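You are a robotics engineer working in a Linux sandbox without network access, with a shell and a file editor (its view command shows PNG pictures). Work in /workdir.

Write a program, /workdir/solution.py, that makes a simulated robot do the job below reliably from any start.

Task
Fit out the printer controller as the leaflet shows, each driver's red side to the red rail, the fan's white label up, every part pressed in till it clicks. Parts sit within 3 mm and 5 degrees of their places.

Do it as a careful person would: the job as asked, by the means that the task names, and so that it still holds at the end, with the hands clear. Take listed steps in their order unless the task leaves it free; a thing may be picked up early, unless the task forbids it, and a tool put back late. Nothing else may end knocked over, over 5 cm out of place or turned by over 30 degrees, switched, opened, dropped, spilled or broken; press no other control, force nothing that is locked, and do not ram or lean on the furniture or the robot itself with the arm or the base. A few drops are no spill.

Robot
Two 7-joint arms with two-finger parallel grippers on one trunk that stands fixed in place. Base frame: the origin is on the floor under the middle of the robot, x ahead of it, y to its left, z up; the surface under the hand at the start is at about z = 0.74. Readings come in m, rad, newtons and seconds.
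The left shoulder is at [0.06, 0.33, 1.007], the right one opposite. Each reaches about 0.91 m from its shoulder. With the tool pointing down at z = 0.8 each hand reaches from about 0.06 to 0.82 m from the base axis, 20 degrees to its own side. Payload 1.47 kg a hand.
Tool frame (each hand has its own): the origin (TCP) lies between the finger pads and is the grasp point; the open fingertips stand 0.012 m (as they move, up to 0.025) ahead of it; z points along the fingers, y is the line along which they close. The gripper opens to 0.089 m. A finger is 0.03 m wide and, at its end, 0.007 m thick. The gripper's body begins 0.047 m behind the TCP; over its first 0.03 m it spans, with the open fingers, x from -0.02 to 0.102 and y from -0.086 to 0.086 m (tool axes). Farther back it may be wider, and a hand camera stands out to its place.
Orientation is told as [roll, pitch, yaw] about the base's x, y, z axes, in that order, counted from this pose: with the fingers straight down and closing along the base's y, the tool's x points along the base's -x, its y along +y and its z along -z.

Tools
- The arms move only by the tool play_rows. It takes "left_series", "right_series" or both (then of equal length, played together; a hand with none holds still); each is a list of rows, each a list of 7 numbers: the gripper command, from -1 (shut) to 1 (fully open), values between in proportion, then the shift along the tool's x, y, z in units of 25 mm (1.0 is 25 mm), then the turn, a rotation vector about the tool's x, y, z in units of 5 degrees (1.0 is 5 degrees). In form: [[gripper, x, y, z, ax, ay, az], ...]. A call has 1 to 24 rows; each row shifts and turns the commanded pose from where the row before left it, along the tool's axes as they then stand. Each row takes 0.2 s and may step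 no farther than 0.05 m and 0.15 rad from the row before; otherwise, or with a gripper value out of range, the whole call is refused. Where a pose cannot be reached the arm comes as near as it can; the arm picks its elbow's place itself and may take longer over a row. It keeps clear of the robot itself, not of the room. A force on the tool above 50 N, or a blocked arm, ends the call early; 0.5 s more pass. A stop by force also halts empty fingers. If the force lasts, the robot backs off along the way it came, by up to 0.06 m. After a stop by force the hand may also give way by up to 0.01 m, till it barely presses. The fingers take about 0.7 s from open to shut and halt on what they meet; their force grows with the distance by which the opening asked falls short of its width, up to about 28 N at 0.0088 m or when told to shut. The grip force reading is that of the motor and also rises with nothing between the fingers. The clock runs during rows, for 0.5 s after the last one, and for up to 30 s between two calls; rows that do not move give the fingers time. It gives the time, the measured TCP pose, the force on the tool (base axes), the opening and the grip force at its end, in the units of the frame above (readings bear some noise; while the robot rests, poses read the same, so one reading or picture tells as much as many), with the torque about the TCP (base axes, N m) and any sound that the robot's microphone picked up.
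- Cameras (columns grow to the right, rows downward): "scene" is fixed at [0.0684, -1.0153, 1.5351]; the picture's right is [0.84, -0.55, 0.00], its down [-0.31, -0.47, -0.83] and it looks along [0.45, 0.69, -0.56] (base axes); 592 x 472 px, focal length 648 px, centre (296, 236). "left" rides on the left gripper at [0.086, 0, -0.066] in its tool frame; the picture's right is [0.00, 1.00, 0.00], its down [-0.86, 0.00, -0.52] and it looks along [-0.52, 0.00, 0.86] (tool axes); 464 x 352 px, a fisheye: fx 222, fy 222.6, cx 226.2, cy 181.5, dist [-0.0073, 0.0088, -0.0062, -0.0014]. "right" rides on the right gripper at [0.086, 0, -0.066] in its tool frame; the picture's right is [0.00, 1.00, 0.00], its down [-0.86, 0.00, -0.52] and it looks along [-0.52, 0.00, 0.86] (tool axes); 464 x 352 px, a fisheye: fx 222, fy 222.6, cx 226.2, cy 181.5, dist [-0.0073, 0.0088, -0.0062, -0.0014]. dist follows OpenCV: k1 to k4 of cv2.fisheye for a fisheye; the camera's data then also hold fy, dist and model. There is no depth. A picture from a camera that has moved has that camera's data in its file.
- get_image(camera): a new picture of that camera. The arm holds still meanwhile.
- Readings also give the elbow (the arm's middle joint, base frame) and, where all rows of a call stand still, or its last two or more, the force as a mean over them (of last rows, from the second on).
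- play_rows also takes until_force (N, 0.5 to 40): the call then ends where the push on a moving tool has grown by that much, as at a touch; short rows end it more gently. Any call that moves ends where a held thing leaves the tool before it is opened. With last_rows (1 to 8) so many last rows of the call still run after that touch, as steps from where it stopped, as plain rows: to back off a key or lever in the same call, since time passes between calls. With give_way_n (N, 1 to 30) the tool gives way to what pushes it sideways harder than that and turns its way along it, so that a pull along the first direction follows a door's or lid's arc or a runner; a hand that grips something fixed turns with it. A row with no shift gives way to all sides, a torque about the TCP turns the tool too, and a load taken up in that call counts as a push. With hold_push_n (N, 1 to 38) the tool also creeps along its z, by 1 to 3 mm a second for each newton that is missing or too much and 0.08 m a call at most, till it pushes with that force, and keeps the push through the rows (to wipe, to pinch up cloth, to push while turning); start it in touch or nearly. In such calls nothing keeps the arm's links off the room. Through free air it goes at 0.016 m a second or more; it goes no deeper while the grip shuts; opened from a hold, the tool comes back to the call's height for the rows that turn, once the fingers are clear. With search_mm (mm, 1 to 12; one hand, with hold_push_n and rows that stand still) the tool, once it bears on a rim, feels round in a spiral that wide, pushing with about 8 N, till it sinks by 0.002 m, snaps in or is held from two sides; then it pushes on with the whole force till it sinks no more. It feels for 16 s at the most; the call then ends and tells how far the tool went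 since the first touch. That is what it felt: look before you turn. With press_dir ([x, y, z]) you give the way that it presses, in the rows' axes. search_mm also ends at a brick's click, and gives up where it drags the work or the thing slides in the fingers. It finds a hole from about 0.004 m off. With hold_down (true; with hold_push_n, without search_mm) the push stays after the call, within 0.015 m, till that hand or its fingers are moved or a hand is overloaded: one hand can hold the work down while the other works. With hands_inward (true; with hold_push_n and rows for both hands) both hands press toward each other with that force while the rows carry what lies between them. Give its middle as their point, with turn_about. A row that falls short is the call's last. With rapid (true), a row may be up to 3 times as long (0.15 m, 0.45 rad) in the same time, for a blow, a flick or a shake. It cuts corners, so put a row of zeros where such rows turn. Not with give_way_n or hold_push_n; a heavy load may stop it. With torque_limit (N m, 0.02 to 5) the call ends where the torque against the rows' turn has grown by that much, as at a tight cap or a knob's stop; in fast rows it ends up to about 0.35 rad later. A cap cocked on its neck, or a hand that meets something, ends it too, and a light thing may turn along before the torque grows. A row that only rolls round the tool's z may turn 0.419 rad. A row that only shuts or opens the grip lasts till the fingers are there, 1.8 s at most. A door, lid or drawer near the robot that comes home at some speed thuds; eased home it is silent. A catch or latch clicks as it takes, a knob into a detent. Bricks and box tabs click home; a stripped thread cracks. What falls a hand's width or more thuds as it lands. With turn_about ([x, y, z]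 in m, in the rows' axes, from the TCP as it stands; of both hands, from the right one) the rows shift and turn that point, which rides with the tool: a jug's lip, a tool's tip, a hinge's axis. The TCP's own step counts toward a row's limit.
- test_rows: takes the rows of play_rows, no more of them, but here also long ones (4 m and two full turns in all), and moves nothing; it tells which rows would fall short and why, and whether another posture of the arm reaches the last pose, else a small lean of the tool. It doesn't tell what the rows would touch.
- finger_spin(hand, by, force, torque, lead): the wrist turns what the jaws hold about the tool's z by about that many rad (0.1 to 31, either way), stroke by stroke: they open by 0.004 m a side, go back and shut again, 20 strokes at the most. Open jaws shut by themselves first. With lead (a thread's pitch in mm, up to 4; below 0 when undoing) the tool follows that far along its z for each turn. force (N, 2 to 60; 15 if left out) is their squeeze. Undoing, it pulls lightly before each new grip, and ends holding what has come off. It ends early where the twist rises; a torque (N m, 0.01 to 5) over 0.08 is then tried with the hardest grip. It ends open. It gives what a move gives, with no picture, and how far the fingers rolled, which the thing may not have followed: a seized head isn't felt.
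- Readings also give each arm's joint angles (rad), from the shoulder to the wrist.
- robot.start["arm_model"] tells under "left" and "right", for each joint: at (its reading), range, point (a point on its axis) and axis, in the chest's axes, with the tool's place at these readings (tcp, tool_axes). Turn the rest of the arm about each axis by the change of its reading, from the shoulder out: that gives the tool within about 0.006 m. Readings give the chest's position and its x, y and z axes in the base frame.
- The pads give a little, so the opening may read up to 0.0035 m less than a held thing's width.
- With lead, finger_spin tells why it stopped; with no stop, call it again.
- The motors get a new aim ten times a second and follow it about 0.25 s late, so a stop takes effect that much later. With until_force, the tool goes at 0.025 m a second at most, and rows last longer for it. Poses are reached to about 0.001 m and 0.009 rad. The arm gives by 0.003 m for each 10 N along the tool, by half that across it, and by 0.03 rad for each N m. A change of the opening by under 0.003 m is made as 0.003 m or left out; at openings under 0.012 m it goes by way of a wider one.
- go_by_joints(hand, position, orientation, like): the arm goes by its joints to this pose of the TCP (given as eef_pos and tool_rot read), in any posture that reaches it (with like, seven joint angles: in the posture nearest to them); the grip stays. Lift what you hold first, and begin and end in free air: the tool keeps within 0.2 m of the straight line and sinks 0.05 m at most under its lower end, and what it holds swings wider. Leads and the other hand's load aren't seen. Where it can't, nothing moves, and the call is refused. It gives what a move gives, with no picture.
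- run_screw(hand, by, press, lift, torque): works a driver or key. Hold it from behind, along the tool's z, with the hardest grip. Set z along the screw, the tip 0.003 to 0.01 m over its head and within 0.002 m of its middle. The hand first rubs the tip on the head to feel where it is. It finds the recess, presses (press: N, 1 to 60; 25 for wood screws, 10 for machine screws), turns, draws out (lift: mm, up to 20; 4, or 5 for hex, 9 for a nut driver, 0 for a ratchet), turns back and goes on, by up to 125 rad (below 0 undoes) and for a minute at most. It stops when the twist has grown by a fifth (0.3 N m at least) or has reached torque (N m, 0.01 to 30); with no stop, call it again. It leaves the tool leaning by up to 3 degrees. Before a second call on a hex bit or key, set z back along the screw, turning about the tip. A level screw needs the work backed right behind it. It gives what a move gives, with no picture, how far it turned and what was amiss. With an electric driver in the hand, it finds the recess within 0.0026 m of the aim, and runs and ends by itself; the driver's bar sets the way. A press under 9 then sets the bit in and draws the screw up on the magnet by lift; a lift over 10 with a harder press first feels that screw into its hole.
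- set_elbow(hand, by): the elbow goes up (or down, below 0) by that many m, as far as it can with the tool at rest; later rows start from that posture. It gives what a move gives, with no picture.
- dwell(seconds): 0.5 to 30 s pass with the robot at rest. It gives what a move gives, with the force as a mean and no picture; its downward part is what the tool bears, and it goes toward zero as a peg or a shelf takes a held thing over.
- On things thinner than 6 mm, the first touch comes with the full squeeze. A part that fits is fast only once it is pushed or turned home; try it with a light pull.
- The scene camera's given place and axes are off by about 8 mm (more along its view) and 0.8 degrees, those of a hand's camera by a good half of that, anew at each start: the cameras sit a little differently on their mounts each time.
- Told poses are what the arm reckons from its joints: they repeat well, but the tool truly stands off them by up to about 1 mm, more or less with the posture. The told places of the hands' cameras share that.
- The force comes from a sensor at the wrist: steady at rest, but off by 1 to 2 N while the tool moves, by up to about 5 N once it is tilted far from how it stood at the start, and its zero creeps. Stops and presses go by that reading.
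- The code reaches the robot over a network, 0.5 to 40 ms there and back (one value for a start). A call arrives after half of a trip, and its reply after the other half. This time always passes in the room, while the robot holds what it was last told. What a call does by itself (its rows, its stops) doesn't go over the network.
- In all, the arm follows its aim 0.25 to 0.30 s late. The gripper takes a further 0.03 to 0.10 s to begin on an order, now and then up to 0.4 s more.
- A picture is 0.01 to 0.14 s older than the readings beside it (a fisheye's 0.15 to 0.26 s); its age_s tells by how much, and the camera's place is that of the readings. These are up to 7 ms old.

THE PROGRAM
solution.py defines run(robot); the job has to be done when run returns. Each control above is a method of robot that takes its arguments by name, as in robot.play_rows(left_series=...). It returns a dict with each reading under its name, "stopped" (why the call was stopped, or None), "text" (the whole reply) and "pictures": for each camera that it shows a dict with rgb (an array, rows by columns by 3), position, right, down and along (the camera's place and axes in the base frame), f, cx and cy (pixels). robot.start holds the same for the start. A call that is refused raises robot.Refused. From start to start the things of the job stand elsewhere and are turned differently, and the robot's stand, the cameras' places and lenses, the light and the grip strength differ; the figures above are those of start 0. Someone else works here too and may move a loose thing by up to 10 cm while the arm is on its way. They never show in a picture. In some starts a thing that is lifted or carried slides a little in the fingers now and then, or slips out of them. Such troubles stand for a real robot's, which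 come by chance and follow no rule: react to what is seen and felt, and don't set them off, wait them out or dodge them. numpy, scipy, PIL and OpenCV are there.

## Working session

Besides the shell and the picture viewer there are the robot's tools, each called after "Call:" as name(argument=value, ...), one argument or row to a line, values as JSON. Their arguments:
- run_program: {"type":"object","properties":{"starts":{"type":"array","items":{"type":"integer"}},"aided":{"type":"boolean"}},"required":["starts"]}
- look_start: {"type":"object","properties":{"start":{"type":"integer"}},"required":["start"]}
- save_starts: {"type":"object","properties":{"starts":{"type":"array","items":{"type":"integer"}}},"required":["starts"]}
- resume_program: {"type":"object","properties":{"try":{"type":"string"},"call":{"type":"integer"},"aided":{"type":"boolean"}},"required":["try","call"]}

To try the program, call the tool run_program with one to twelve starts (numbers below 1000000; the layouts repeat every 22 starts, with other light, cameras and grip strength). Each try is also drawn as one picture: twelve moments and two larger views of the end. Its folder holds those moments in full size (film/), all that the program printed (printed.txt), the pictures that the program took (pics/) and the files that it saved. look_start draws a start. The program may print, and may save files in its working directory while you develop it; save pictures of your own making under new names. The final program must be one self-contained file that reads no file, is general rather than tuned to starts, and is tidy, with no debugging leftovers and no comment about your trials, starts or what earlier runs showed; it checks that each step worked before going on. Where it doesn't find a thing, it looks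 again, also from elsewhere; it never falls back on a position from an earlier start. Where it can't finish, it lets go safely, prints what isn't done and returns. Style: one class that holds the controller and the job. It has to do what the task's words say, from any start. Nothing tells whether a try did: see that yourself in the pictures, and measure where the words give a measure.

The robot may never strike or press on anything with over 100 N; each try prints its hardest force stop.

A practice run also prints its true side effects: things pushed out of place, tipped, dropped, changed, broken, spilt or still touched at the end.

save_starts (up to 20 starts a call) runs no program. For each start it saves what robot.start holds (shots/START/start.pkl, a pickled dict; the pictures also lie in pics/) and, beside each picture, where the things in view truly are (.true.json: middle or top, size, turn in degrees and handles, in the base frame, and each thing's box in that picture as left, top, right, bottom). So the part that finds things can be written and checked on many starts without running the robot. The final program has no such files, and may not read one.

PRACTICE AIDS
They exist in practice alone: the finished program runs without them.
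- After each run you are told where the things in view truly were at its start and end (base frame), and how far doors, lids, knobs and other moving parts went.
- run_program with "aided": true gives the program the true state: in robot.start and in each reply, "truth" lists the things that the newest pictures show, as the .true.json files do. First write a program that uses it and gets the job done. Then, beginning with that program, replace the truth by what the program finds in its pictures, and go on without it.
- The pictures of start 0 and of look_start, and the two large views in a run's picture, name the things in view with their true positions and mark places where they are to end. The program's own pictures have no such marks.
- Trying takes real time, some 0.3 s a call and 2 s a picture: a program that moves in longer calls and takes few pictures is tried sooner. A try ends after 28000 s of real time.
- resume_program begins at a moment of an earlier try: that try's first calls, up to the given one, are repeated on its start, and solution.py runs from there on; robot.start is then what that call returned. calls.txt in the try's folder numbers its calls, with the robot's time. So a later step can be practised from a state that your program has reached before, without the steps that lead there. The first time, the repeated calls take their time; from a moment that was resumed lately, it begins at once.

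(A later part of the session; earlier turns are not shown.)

View /workdir/tmp/show.png

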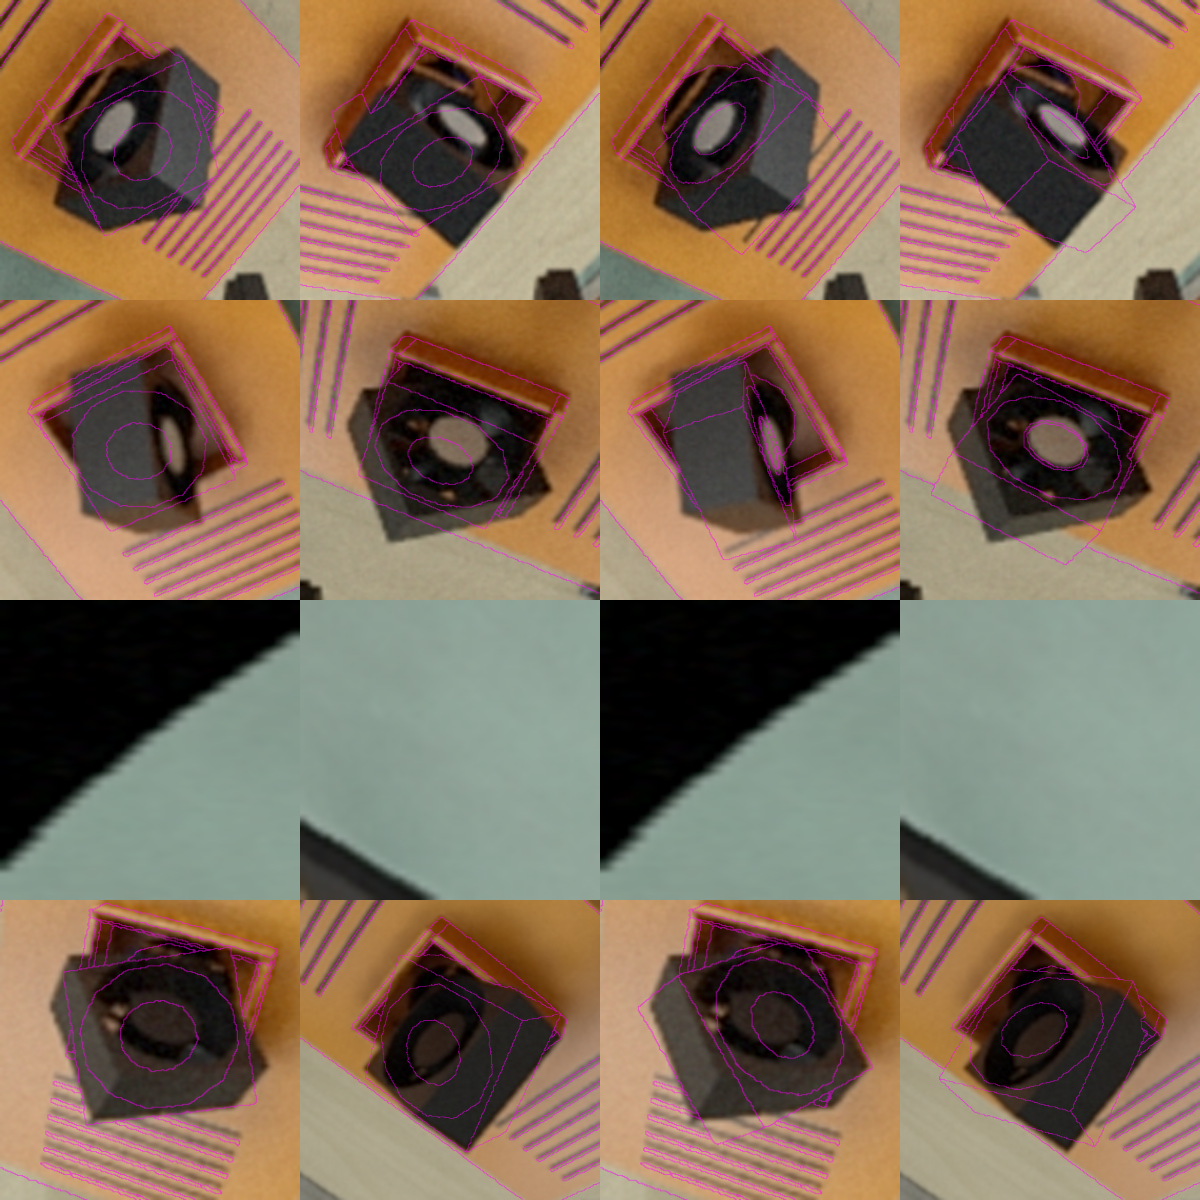

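```bash
cd /workdir; ls; wc -l src/*.py; cat build.sh
```

```text
__pycache__
ba.py
base.py
boards.py
build.sh
core.py
dims.py
drill.py
ed.py
env.sh
exp1.py
exp2.py
exp3.py
exp4.py
exp5.py
exp6.py
exp7.py
exp8.py
kin.py
lay.py
lib.py
lib2.py
m5.py
mk.sh
mock.py
mont.py
off.py
pal.py
pics
rep.py
runs
shapes.py
sheet.py
shots
show.py
solution.py
src
start0
t1.py
t2.py
t3.py
t4.py
t5.py
t6.py
t7.py
t8.py
t9.py
tc.py
tdry.py
tg.py
ti.py
ti2.py
ti3.py
ti4.py
tmp
tp.py
tpi.py
tpl.py
ts.py
two.sh
up.py
vis.py
   149 src/a_geometry.py
   201 src/b_shapes.py
   190 src/c_vision.py
    91 src/d_grasps.py
    33 src/dev_drop.py
    41 src/dev_gather.py
    62 src/dev_tail.py
   167 src/e_robot.py
   467 src/f_seeing.py
   206 src/g_planning.py
   361 src/h_handling.py
  1968 total
#!/bin/bash
# build.sh [dev|drop]
cat src/[a-z]_*.py > solution.py; [ -n "$1" ] && cat src/dev_tail.py >> solution.py; [ "$1" = drop ] && cat src/dev_drop.py >> solution.py; python -m py_compile solution.py && wc -l solution.py
```

```bash
cd /workdir; cat src/h_handling.py
```

```text
    # ------------------------------------------------------------ handling

    def hover(self, hand, target, least=.025):
        """Travels to a pose right above target, clear of everything."""
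        opening = round(self.width(hand))
        lack = .008 - clearance(widened(self.heights(), 10), target[None], np.r_[(*hand_outline(opening, opening), self.load)])[0]
        return self.travel(hand, raised(target, max(least, lack)))

    def lower(self, hand, target, beyond=0., force=4):
        """Feels its way straight down to target and a little beyond; returns how far above target it ended."""
        height = self.tool(hand)[2, 3] - target[2, 3]
        if self.line(hand, raised(target, height)) and self.line(hand, raised(target, .011), .005, until_force=5):
            self.line(hand, raised(target, -beyond), .002, until_force=force)
        self.note('lower', hand, target)
        return self.tool(hand)[2, 3] - target[2, 3]

    def rise(self, hand, height):
        """Goes up by the joints, which also ends what push is left."""
        target = raised(self.tool(hand), height)
        return self.swing(hand, target, self.joints(hand), 0) or self.line(hand, target)

    def holds(self, hand, width):
        return self.width(hand) > max(width - 2.5, 1)

    def release(self, hand, opening):
        self.grip(hand, opening)
        self.held, self.load = None, np.zeros((0, 3))
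        self.rise(hand, .015)
        self.line(hand, raised(self.tool(hand), .025))

    def approach(self, thing, seat):
        """Plans a move and hovers over its grasp, until a picture from there bears the plan out."""
        earlier, checked = None, []
        for _ in range(6):
            move = self.plan(thing, seat, earlier)
            self.note('plan', thing, move)
            if move is None:
                return None
            hand, target = move.hand, thing.pose @ move.grasp
            if earlier and hand == earlier.hand and np.trace(move.turn @ earlier.turn.T) > 2.97:
                return move
            self.take_up(hand)
            self.grip(hand, move.openings[0])
            if not self.hover(hand, target):
                thing.failures.append((hand, move.turn))
                earlier = None
                continue
            view, earlier = self.snap(hand), move
            for other in self.others(thing, *checked):
                near = not other.seat and self.distance(thing, other) < (.1 if other.name == 'lid' else .04)
                if (near or other.name == 'case' and self.in_case(thing)) and not self.track(other, view) and other.name not in HOLDERS:
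                    earlier, checked = None, checked + [other]
                    self.inspect(other)
            if not self.track(thing, view):
                thing.failures.append((hand, move.turn))
                thing.inspected = False
            if self.unsettled or not thing.inspected:
                return None
        return None

    def take(self, thing, move):
        """Grips and lifts the thing; false, with the hand clear again, if it isn't held as planned."""
        hand, target, loosely = move.hand, thing.pose @ move.grasp, thing.odd or move.rough
        self.grip(hand, move.openings[0])
        tare = self.weight(hand)
        if self.lower(hand, target, .0015 * (move.gap < .0012), 3) < (.004 if loosely else .002):
            self.grip(hand, 0)
            self.note('gripped', hand, move)
            if abs(self.width(hand) - move.width) < 1.5 or (loosely or self.in_case(thing)) and self.holds(hand, 0):
                gripped = self.tool(hand)
                move.rough |= abs(self.width(hand) - move.width) > 1.5
                move.grasp, move.width = move.grasp @ twist(untwist(inv(target) @ gripped) * [1, 0, 1, 0, 1, 0]), self.width(hand)
                self.held, self.load = thing, put(inv(move.grasp), thing.kind.hull)
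                if self.in_case(thing) and not self.comes_free(hand, tare):
                    self.line(hand, gripped, .003, until_force=8)
                elif self.line(hand, raised(gripped, .03), .01) and self.holds(hand, 0 if loosely else move.width):
                    move.width, self.astray, self.vain = self.width(hand), 0., []
                    return True
        thing.failures.append((hand, move.turn))
        self.release(hand, move.openings[0])
        return False

    def comes_free(self, hand, tare):
        """Lifts a little; false if the case or anything else that is heavy hangs on."""
        self.line(hand, raised(self.tool(hand), .008), .002, 3, until_force=10)
        self.note('weight', tare, self.weight(hand))
        return self.weight(hand) - tare < 2.5

    def slide(self, thing, move, view):
        """How the held thing has moved between the pads: across, down and round the line of closing."""
        expected = view.tool @ inv(move.grasp)
        frame = pose(aligning(view.tool[:3, 2], -Z) @ view.tool[:3, :3], put(expected, thing.kind.model.middle))
        starts = [shifted(expected, down * MM * frame[:3, 2]) for down in (0, 3, 6, -3)]
        thing.pose = self.best_fit(thing, view, starts, (1, .3, 3, .3, 5, .3), frame[:3, :3])
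        return untwist(inv(frame) @ thing.pose @ inv(expected) @ frame)[[0, 2, 4]]

    def set_down(self, thing, move, end, lands, beyond):
        """Lowers the held thing to a pose, lets go and looks how it came to rest."""
        hand = move.hand
        left = self.lower(hand, end @ move.grasp, beyond, 3)
        self.release(hand, move.openings[1])
        thing.pose, thing.views, thing.inspected, thing.odd, thing.failures = lands, [], False, False, []
        thing.moves += 1
        if left < .006 and lean(self.tool(hand)) < 45 * DEG:
            self.things = self.others(thing)
            found = self.identify([thing.name], self.middle(thing), [self.snap(hand)], .008)
            self.things.append(thing)
            if found and self.alike(found, thing, 20 * DEG) and found.sureness > .8:
                self.update(thing, found)
            self.note('set down', thing, found, lands)

    def set_aside(self, thing, move):
        """Puts the held thing down as it is, to be taken anew; if it has slipped out, looks for it below the hand."""
        hand, index = move.hand, list(SIDE).index(move.hand)
        if self.holds(hand, 0):
            self.rise(hand, .03)
            spot = self.spots(thing.kind, self.obstacles())[index]
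            ends = resting(thing.kind.model, rot(np.outer(YAWS, Z)) @ (self.tool(hand) @ inv(move.grasp))[:3, :3], spot)
            for end in [*ends[np.argsort(self.effort(ends @ move.grasp)[index])[:3]], move.start]:
                if self.holds(hand, 0) and self.hover(hand, end @ move.grasp):
                    return self.set_down(thing, move, end, end, .008)
        if self.holds(hand, 0):
            self.line(hand, raised(self.tool(hand), TABLE - self.tool(hand)[2, 3]), .005, until_force=3)
        self.note('dropped', thing)
        self.release(hand, move.openings[0])
        self.things, below, unsettled = self.others(thing), self.tool(hand)[:3, 3] * [1, 1, 0] + TABLE * Z, self.unsettled
        self.astray = min(thing.kind.model.size.max(), .045)
        views = self.look(below, .26)
        self.search(thing.name, views + self.look(below, .2, views) or [self.snap(hand)], True, below)
        self.unsettled = unsettled

    def press(self, hand):
        """Presses down harder and harder, giving way to the sides, till a click is heard."""
        for force in (10, 18, 27, 33, 38):
            if not self.clicked:
                self.play(hand, np.zeros((6, 6)), hold_push_n=force, give_way_n=1.5)
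                self.note('press', hand, force)
        return self.clicked

    def deliver(self, thing, move):
        """Carries the held thing to where the move ends; false if it is still held, or lost."""
        hand, base = move.hand, move.base
        if not self.hover(hand, move.end @ move.grasp) or not self.holds(hand, move.width):
            return False
        if base is None:
            self.set_down(thing, move, move.end, move.lands, .003)
            return True
        view = self.snap(hand)
        slide = self.slide(thing, move, view)
        self.note('slide', thing, slide)
        if not self.track(base, view):
            base.inspected, self.unsettled = False, base.name in HOLDERS
            return False
        if abs(slide / [.0015, .0045, 6 * DEG]).max() > 1:
            return False
        if abs(slide / [.0015, .0015, 2.5 * DEG]).max() > 1:
            move.grasp = inv(thing.pose) @ view.tool
        end = base.pose @ move.within
        if not move.seat:
            self.set_down(thing, move, end, end @ inv(move.end) @ move.lands, 0)
            return True
        self.clicked = False
        if self.lower(hand, end @ move.grasp, .002, 5) > .0105 or not self.press(hand):
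            base.inspected = False
            return False
        self.release(hand, move.openings[1])
        self.confirm(thing, move)
        return True

    def confirm(self, thing, move):
        """Records a thing that has clicked as seated, if one of three pictures shows it in its place."""
        thing.pose, thing.views, thing.odd = move.base.pose @ move.within, [], False
        views = [self.snap(move.hand)]
        self.track(move.base, views[0])
        wanted = self.thing(thing.name, move.base.pose @ move.within)
        for _ in range(3):
            thing.pose = wanted.pose
            thing.pose = self.refine(thing, views[-1:], (3, 3, 1.5, 4, 4, 4))
            sureness, clarity = self.shown(thing, views[-1], np.zeros((1, 3)))[1], self.clarity(thing, views[-1])
            self.note('confirm', thing, wanted, sureness, clarity)
            if (sureness > .3 or clarity > .1) and self.alike(thing, wanted, 6 * DEG, .003):
                thing.pose, thing.seat = wanted.pose, Record(base=move.seat.base, pose=move.within)
                return
            views += self.look(self.middle(wanted), .21 if thing.kind.large else .135, views, thing)
        thing.pose, thing.inspected = wanted.pose, False

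    def rake(self, thing):
        """Slides a part that lies flat in the case to where the fingers have room; false if that isn't to be done."""
        (case,) = self.named('case')
        stroke = self.stroke(thing, case)
        if not stroke:
            return False
        hand, (start, end) = stroke[0], inv(case.pose) @ stroke[1]
        self.take_up(hand)
        self.grip(hand, 0)
        if self.hover(hand, case.pose @ start) and self.track(case, self.snap(hand)):
            if self.lower(hand, case.pose @ start, .003, 3) < .002:
                self.line(hand, self.tool(hand) @ inv(start) @ end, .002, hold_push_n=4)
                self.note('drag', hand, case.pose @ end)
                thing.pose = case.pose @ end @ inv(case.pose @ start) @ thing.pose
            self.release(hand, 0)
        thing.inspected, case.inspected, thing.failures = False, False, []
        return True

    def transfer(self, thing, seat):
        """Makes one move with a thing, toward its seat or else out of the way; false if no move was found."""
        if thing.failures and self.in_case(thing) and self.rake(thing):
            return True
        move = self.approach(thing, seat)
        if move is None:
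            return self.unsettled or not thing.inspected
        if not self.take(thing, move):
            thing.inspected = False
        elif move.rough or not self.deliver(thing, move):
            self.set_aside(thing, move)
        return True

    # ------------------------------------------------------------ the case

    def support(self, poses):
        """For poses of the case, the height of the top that would bear it under every socket; NaN if it would rock."""
        sockets = np.array([(x, y, 0, 1 / MM) for name in PARTS for x, y in KINDS[name].sockets]) * MM
        rim = np.c_[KINDS['case'].hull, np.ones(len(KINDS['case'].hull))]
        on = self.on_board(np.einsum('nab,mb->nma', poses[:, :3], sockets), -.01).all(1)
        off = ~self.on_board(np.einsum('nab,mb->nma', poses[:, :3], rim), .004).any(1)
        return np.where(on, TABLE + BOARD[2], np.where(off, TABLE, np.nan))

    def stretch(self, poses, name, socket):
        """For poses of the case, how far an arm must reach to serve a socket, and the holder that goes with it."""
        points, reaches = poses[:, :2, :2] @ np.multiply(socket, MM) + poses[:, :2, 3], []
        for arm in self.arms.values():
            holder = min((norm(t.pose[:2, 3] - arm.points[0, :2]) for t in self.named(KINDS[name].holder)), default=0)
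            reaches.append(np.maximum(norm(points - arm.points[0, :2]), holder))
        return np.min(reaches, 0)

    def settle_case(self, jobs):
        """Slides the case, if need be, to where it lies firmly and the next of the (name, socket) jobs is within reach."""
        for _ in range(10):
            case = self.find('case')
            if case is None:
                return False
            if np.isfinite(self.support(case.pose[None])[0]) and self.stretch(case.pose[None], *jobs[0])[0] < REACH:
                return True
            level = levelled(case.pose)
            shifts = grid(*[np.arange(-.2, .201, .008)] * 2, [0])
            ends = shifted(level, shifts)
            tops = np.array([self.support(shifted(ends, .008 * s * X)) for s in (-1, 1)]).T
            cost = np.where(tops[:, 0] == tops[:, 1], norm(shifts), np.inf) + 3 * np.maximum(.43 - ends[:, 0, 3], 0)
            cost += .3 * (tops[:, 0] > self.support(case.pose[None]))
            for number, job in enumerate(jobs):
                cost += np.maximum(self.stretch(ends, *job) - REACH + .015, 0) * (1.5 if number else 30)
            hull = put(level, case.kind.hull)
            cost += np.where(self.table[tuple(np.floor_divide(cells(hull[::7] + shifts[:, None]), TILE))].all(1), 0, np.inf)
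            blocking = []
            for t in self.others(case):
                if not t.seat:
                    outline = np.unique(put(inv(level) @ t.pose, t.kind.hull)[:, :2].round(3), axis=0)[:, None]
                    hit, steps = np.zeros(len(shifts), bool), shifts @ level[:3, :2]
                    for share in np.linspace(.1, 1, 10):
                        hit |= (abs(outline - share * steps) < case.kind.model.size[:2] / 2 + .003).all(-1).any(0)
                    cost[hit] += .12 if t.name in PARTS else np.inf
                    blocking.append((t, hit))
            best = cost.argmin()
            if not np.isfinite(cost[best]):
                return False
            blockers = [t for t, hit in blocking if hit[best]]
            self.note('case', shifts[best], blockers)
            if not blockers:
                self.drag(case, raised(ends[best], tops[best, 0] - case.kind.hull[:, 2].min() - ends[best, 2, 3]))
            elif blockers[0].inspected or self.inspect(blockers[0]):
                self.transfer(blockers[0], None)
        return False

    def drag(self, case, end):
        """Takes the case by a wall and slides it to a pose."""
        shift = (end - case.pose)[:3, 3]
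        if end[2, 3] > TABLE + .016 and np.isnan(self.support(case.pose[None])[0]):
            way = [raised(shifted(end, -shift * [1, 1, 0]), .007), raised(end, .007), end]
        else:
            way = [shifted(case.pose, shift * [1, 1, 0]), end]
        path = np.vstack([between(a, b, np.linspace(0, 1, 6)) for a, b in zip([case.pose] + way, way)])
        walls = [(x, s * 53.1, 0) for x in range(-56, 57, 8) for s in (-1, 1)] + [(s * 83.1, y, 90) for y in range(-24, 25, 8) for s in (-1, 1)]
        grasps = np.array([pose(rot((turn + flip) * DEG * Z) @ DOWN, np.array([x, y, 2.5 + tip_reach(2)]) * MM)
                           for x, y, turn in walls for flip in (0, 180)])
        fingers, body = hand_outline(10, 13)
        level = levelled(case.pose)
        inside = [self.thing(t.name, level @ inv(case.pose) @ t.pose) for t in self.things if t is case or t.seat]
        heights = widened(stamped(np.zeros_like(self.ground), inside), 1)
        around = widened(stamped(self.ground, [t for t in self.others(case) if not t.seat]), 4)
        free = clearance(heights, level @ grasps, np.r_[fingers[abs(fingers[:, 1]) > .0055], body]) > 0
        free &= np.min([clearance(around, T @ grasps, np.r_[fingers, body]) for T in path], 0) > 0
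        case.inspected, grasps = False, grasps[free]
        if not free.any():
            return
        arms = (case.pose @ grasps)[:, :3, 3] - case.pose[:3, 3]
        cost = np.maximum(self.effort(case.pose @ grasps), self.effort(end @ grasps))
        cost += 10 * abs(np.cross(arms, shift)[:, 2]) / norm(shift) + 6 * arms[:, 0] + 2 * norm(arms)
        for index, number in np.transpose(np.unravel_index(np.argsort(cost, None)[:3], cost.shape)):
            hand, grasp = list(SIDE)[index], grasps[number]
            self.take_up(hand)
            self.grip(hand, 13)
            if self.hover(hand, case.pose @ grasp):
                tare = self.weight(hand)
                if self.track(case, self.snap(hand)) and self.lower(hand, case.pose @ grasp) < .003:
                    self.grip(hand, 0)
                    for T in way:
                        moved = self.holds(hand, 0) and self.line(hand, T @ grasp, .004, until_force=10)
                        self.note('drag', hand, T @ grasp)
                        if not moved:
                            break
                    if self.holds(hand, 0) and self.weight(hand) - tare > 2.5:
                        self.line(hand, raised(self.tool(hand), -.007), .002, until_force=4)
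                    self.place(case, self.tool(hand) @ inv(grasp))
                    self.unsettled = True
                self.release(hand, 13)
                return

    # ------------------------------------------------------------ the job

    def fit(self, name, socket, jobs):
        """Brings one part of this name into a socket; true once it has clicked and is seen in its place."""
        base, height = ('lid', LID_TOP) if name == 'fan' else ('case', CASE_RIM if name == 'lid' else .5)
        seat = Record(base=base, pose=pose(position=np.array([*socket, height]) * MM))
        for _ in range(24):
            thing = (self.find(base) if name == 'fan' else self.settle_case(jobs)) and self.find(name)
            if not thing:
                return False
            if self.named(base) and not self.transfer(thing, seat):
                self.make_room(thing, seat)
            if thing.seat:
                return True
        return False

    def make_room(self, thing, seat):
        """For a thing that no move was found for: moves a loose part away from it, or else from its holders and seat."""
        if self.plan(thing, None):
            places = [self.thing(thing.name, self.named(seat.base)[0].pose @ seat.pose)] + self.named(thing.kind.holder)
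        else:
            places = [thing]
        thing.failures += [(None, np.eye(3))] * 4
        thing.inspected = False
        loose = [(min(self.distance(place, t) for place in places) - 2 * (self.middle(t)[2] - TABLE - BOARD[2]), t)
                 for t in self.others(thing) if t.name in PARTS and not t.seat]
        for distance, other in sorted(loose, key=lambda pair: pair[0] + .005 * len(pair[1].failures))[:3]:
            if distance < .05 and self.inspect(other) and self.transfer(other, None):
                return

    def run(self):
        jobs = [(name, socket) for name in PARTS for socket in KINDS[name].sockets]
        try:
            while jobs and self.fit(*jobs[0], jobs):
                self.note('fitted', *jobs[0])
                jobs.pop(0)
        finally:
            for hand in SIDE:
                self.park(hand)
            print('Not fitted: ' + ', '.join(name for name, _ in jobs) if jobs else 'All parts are fitted.')


def run(robot):
    Fitter(robot).run()
```

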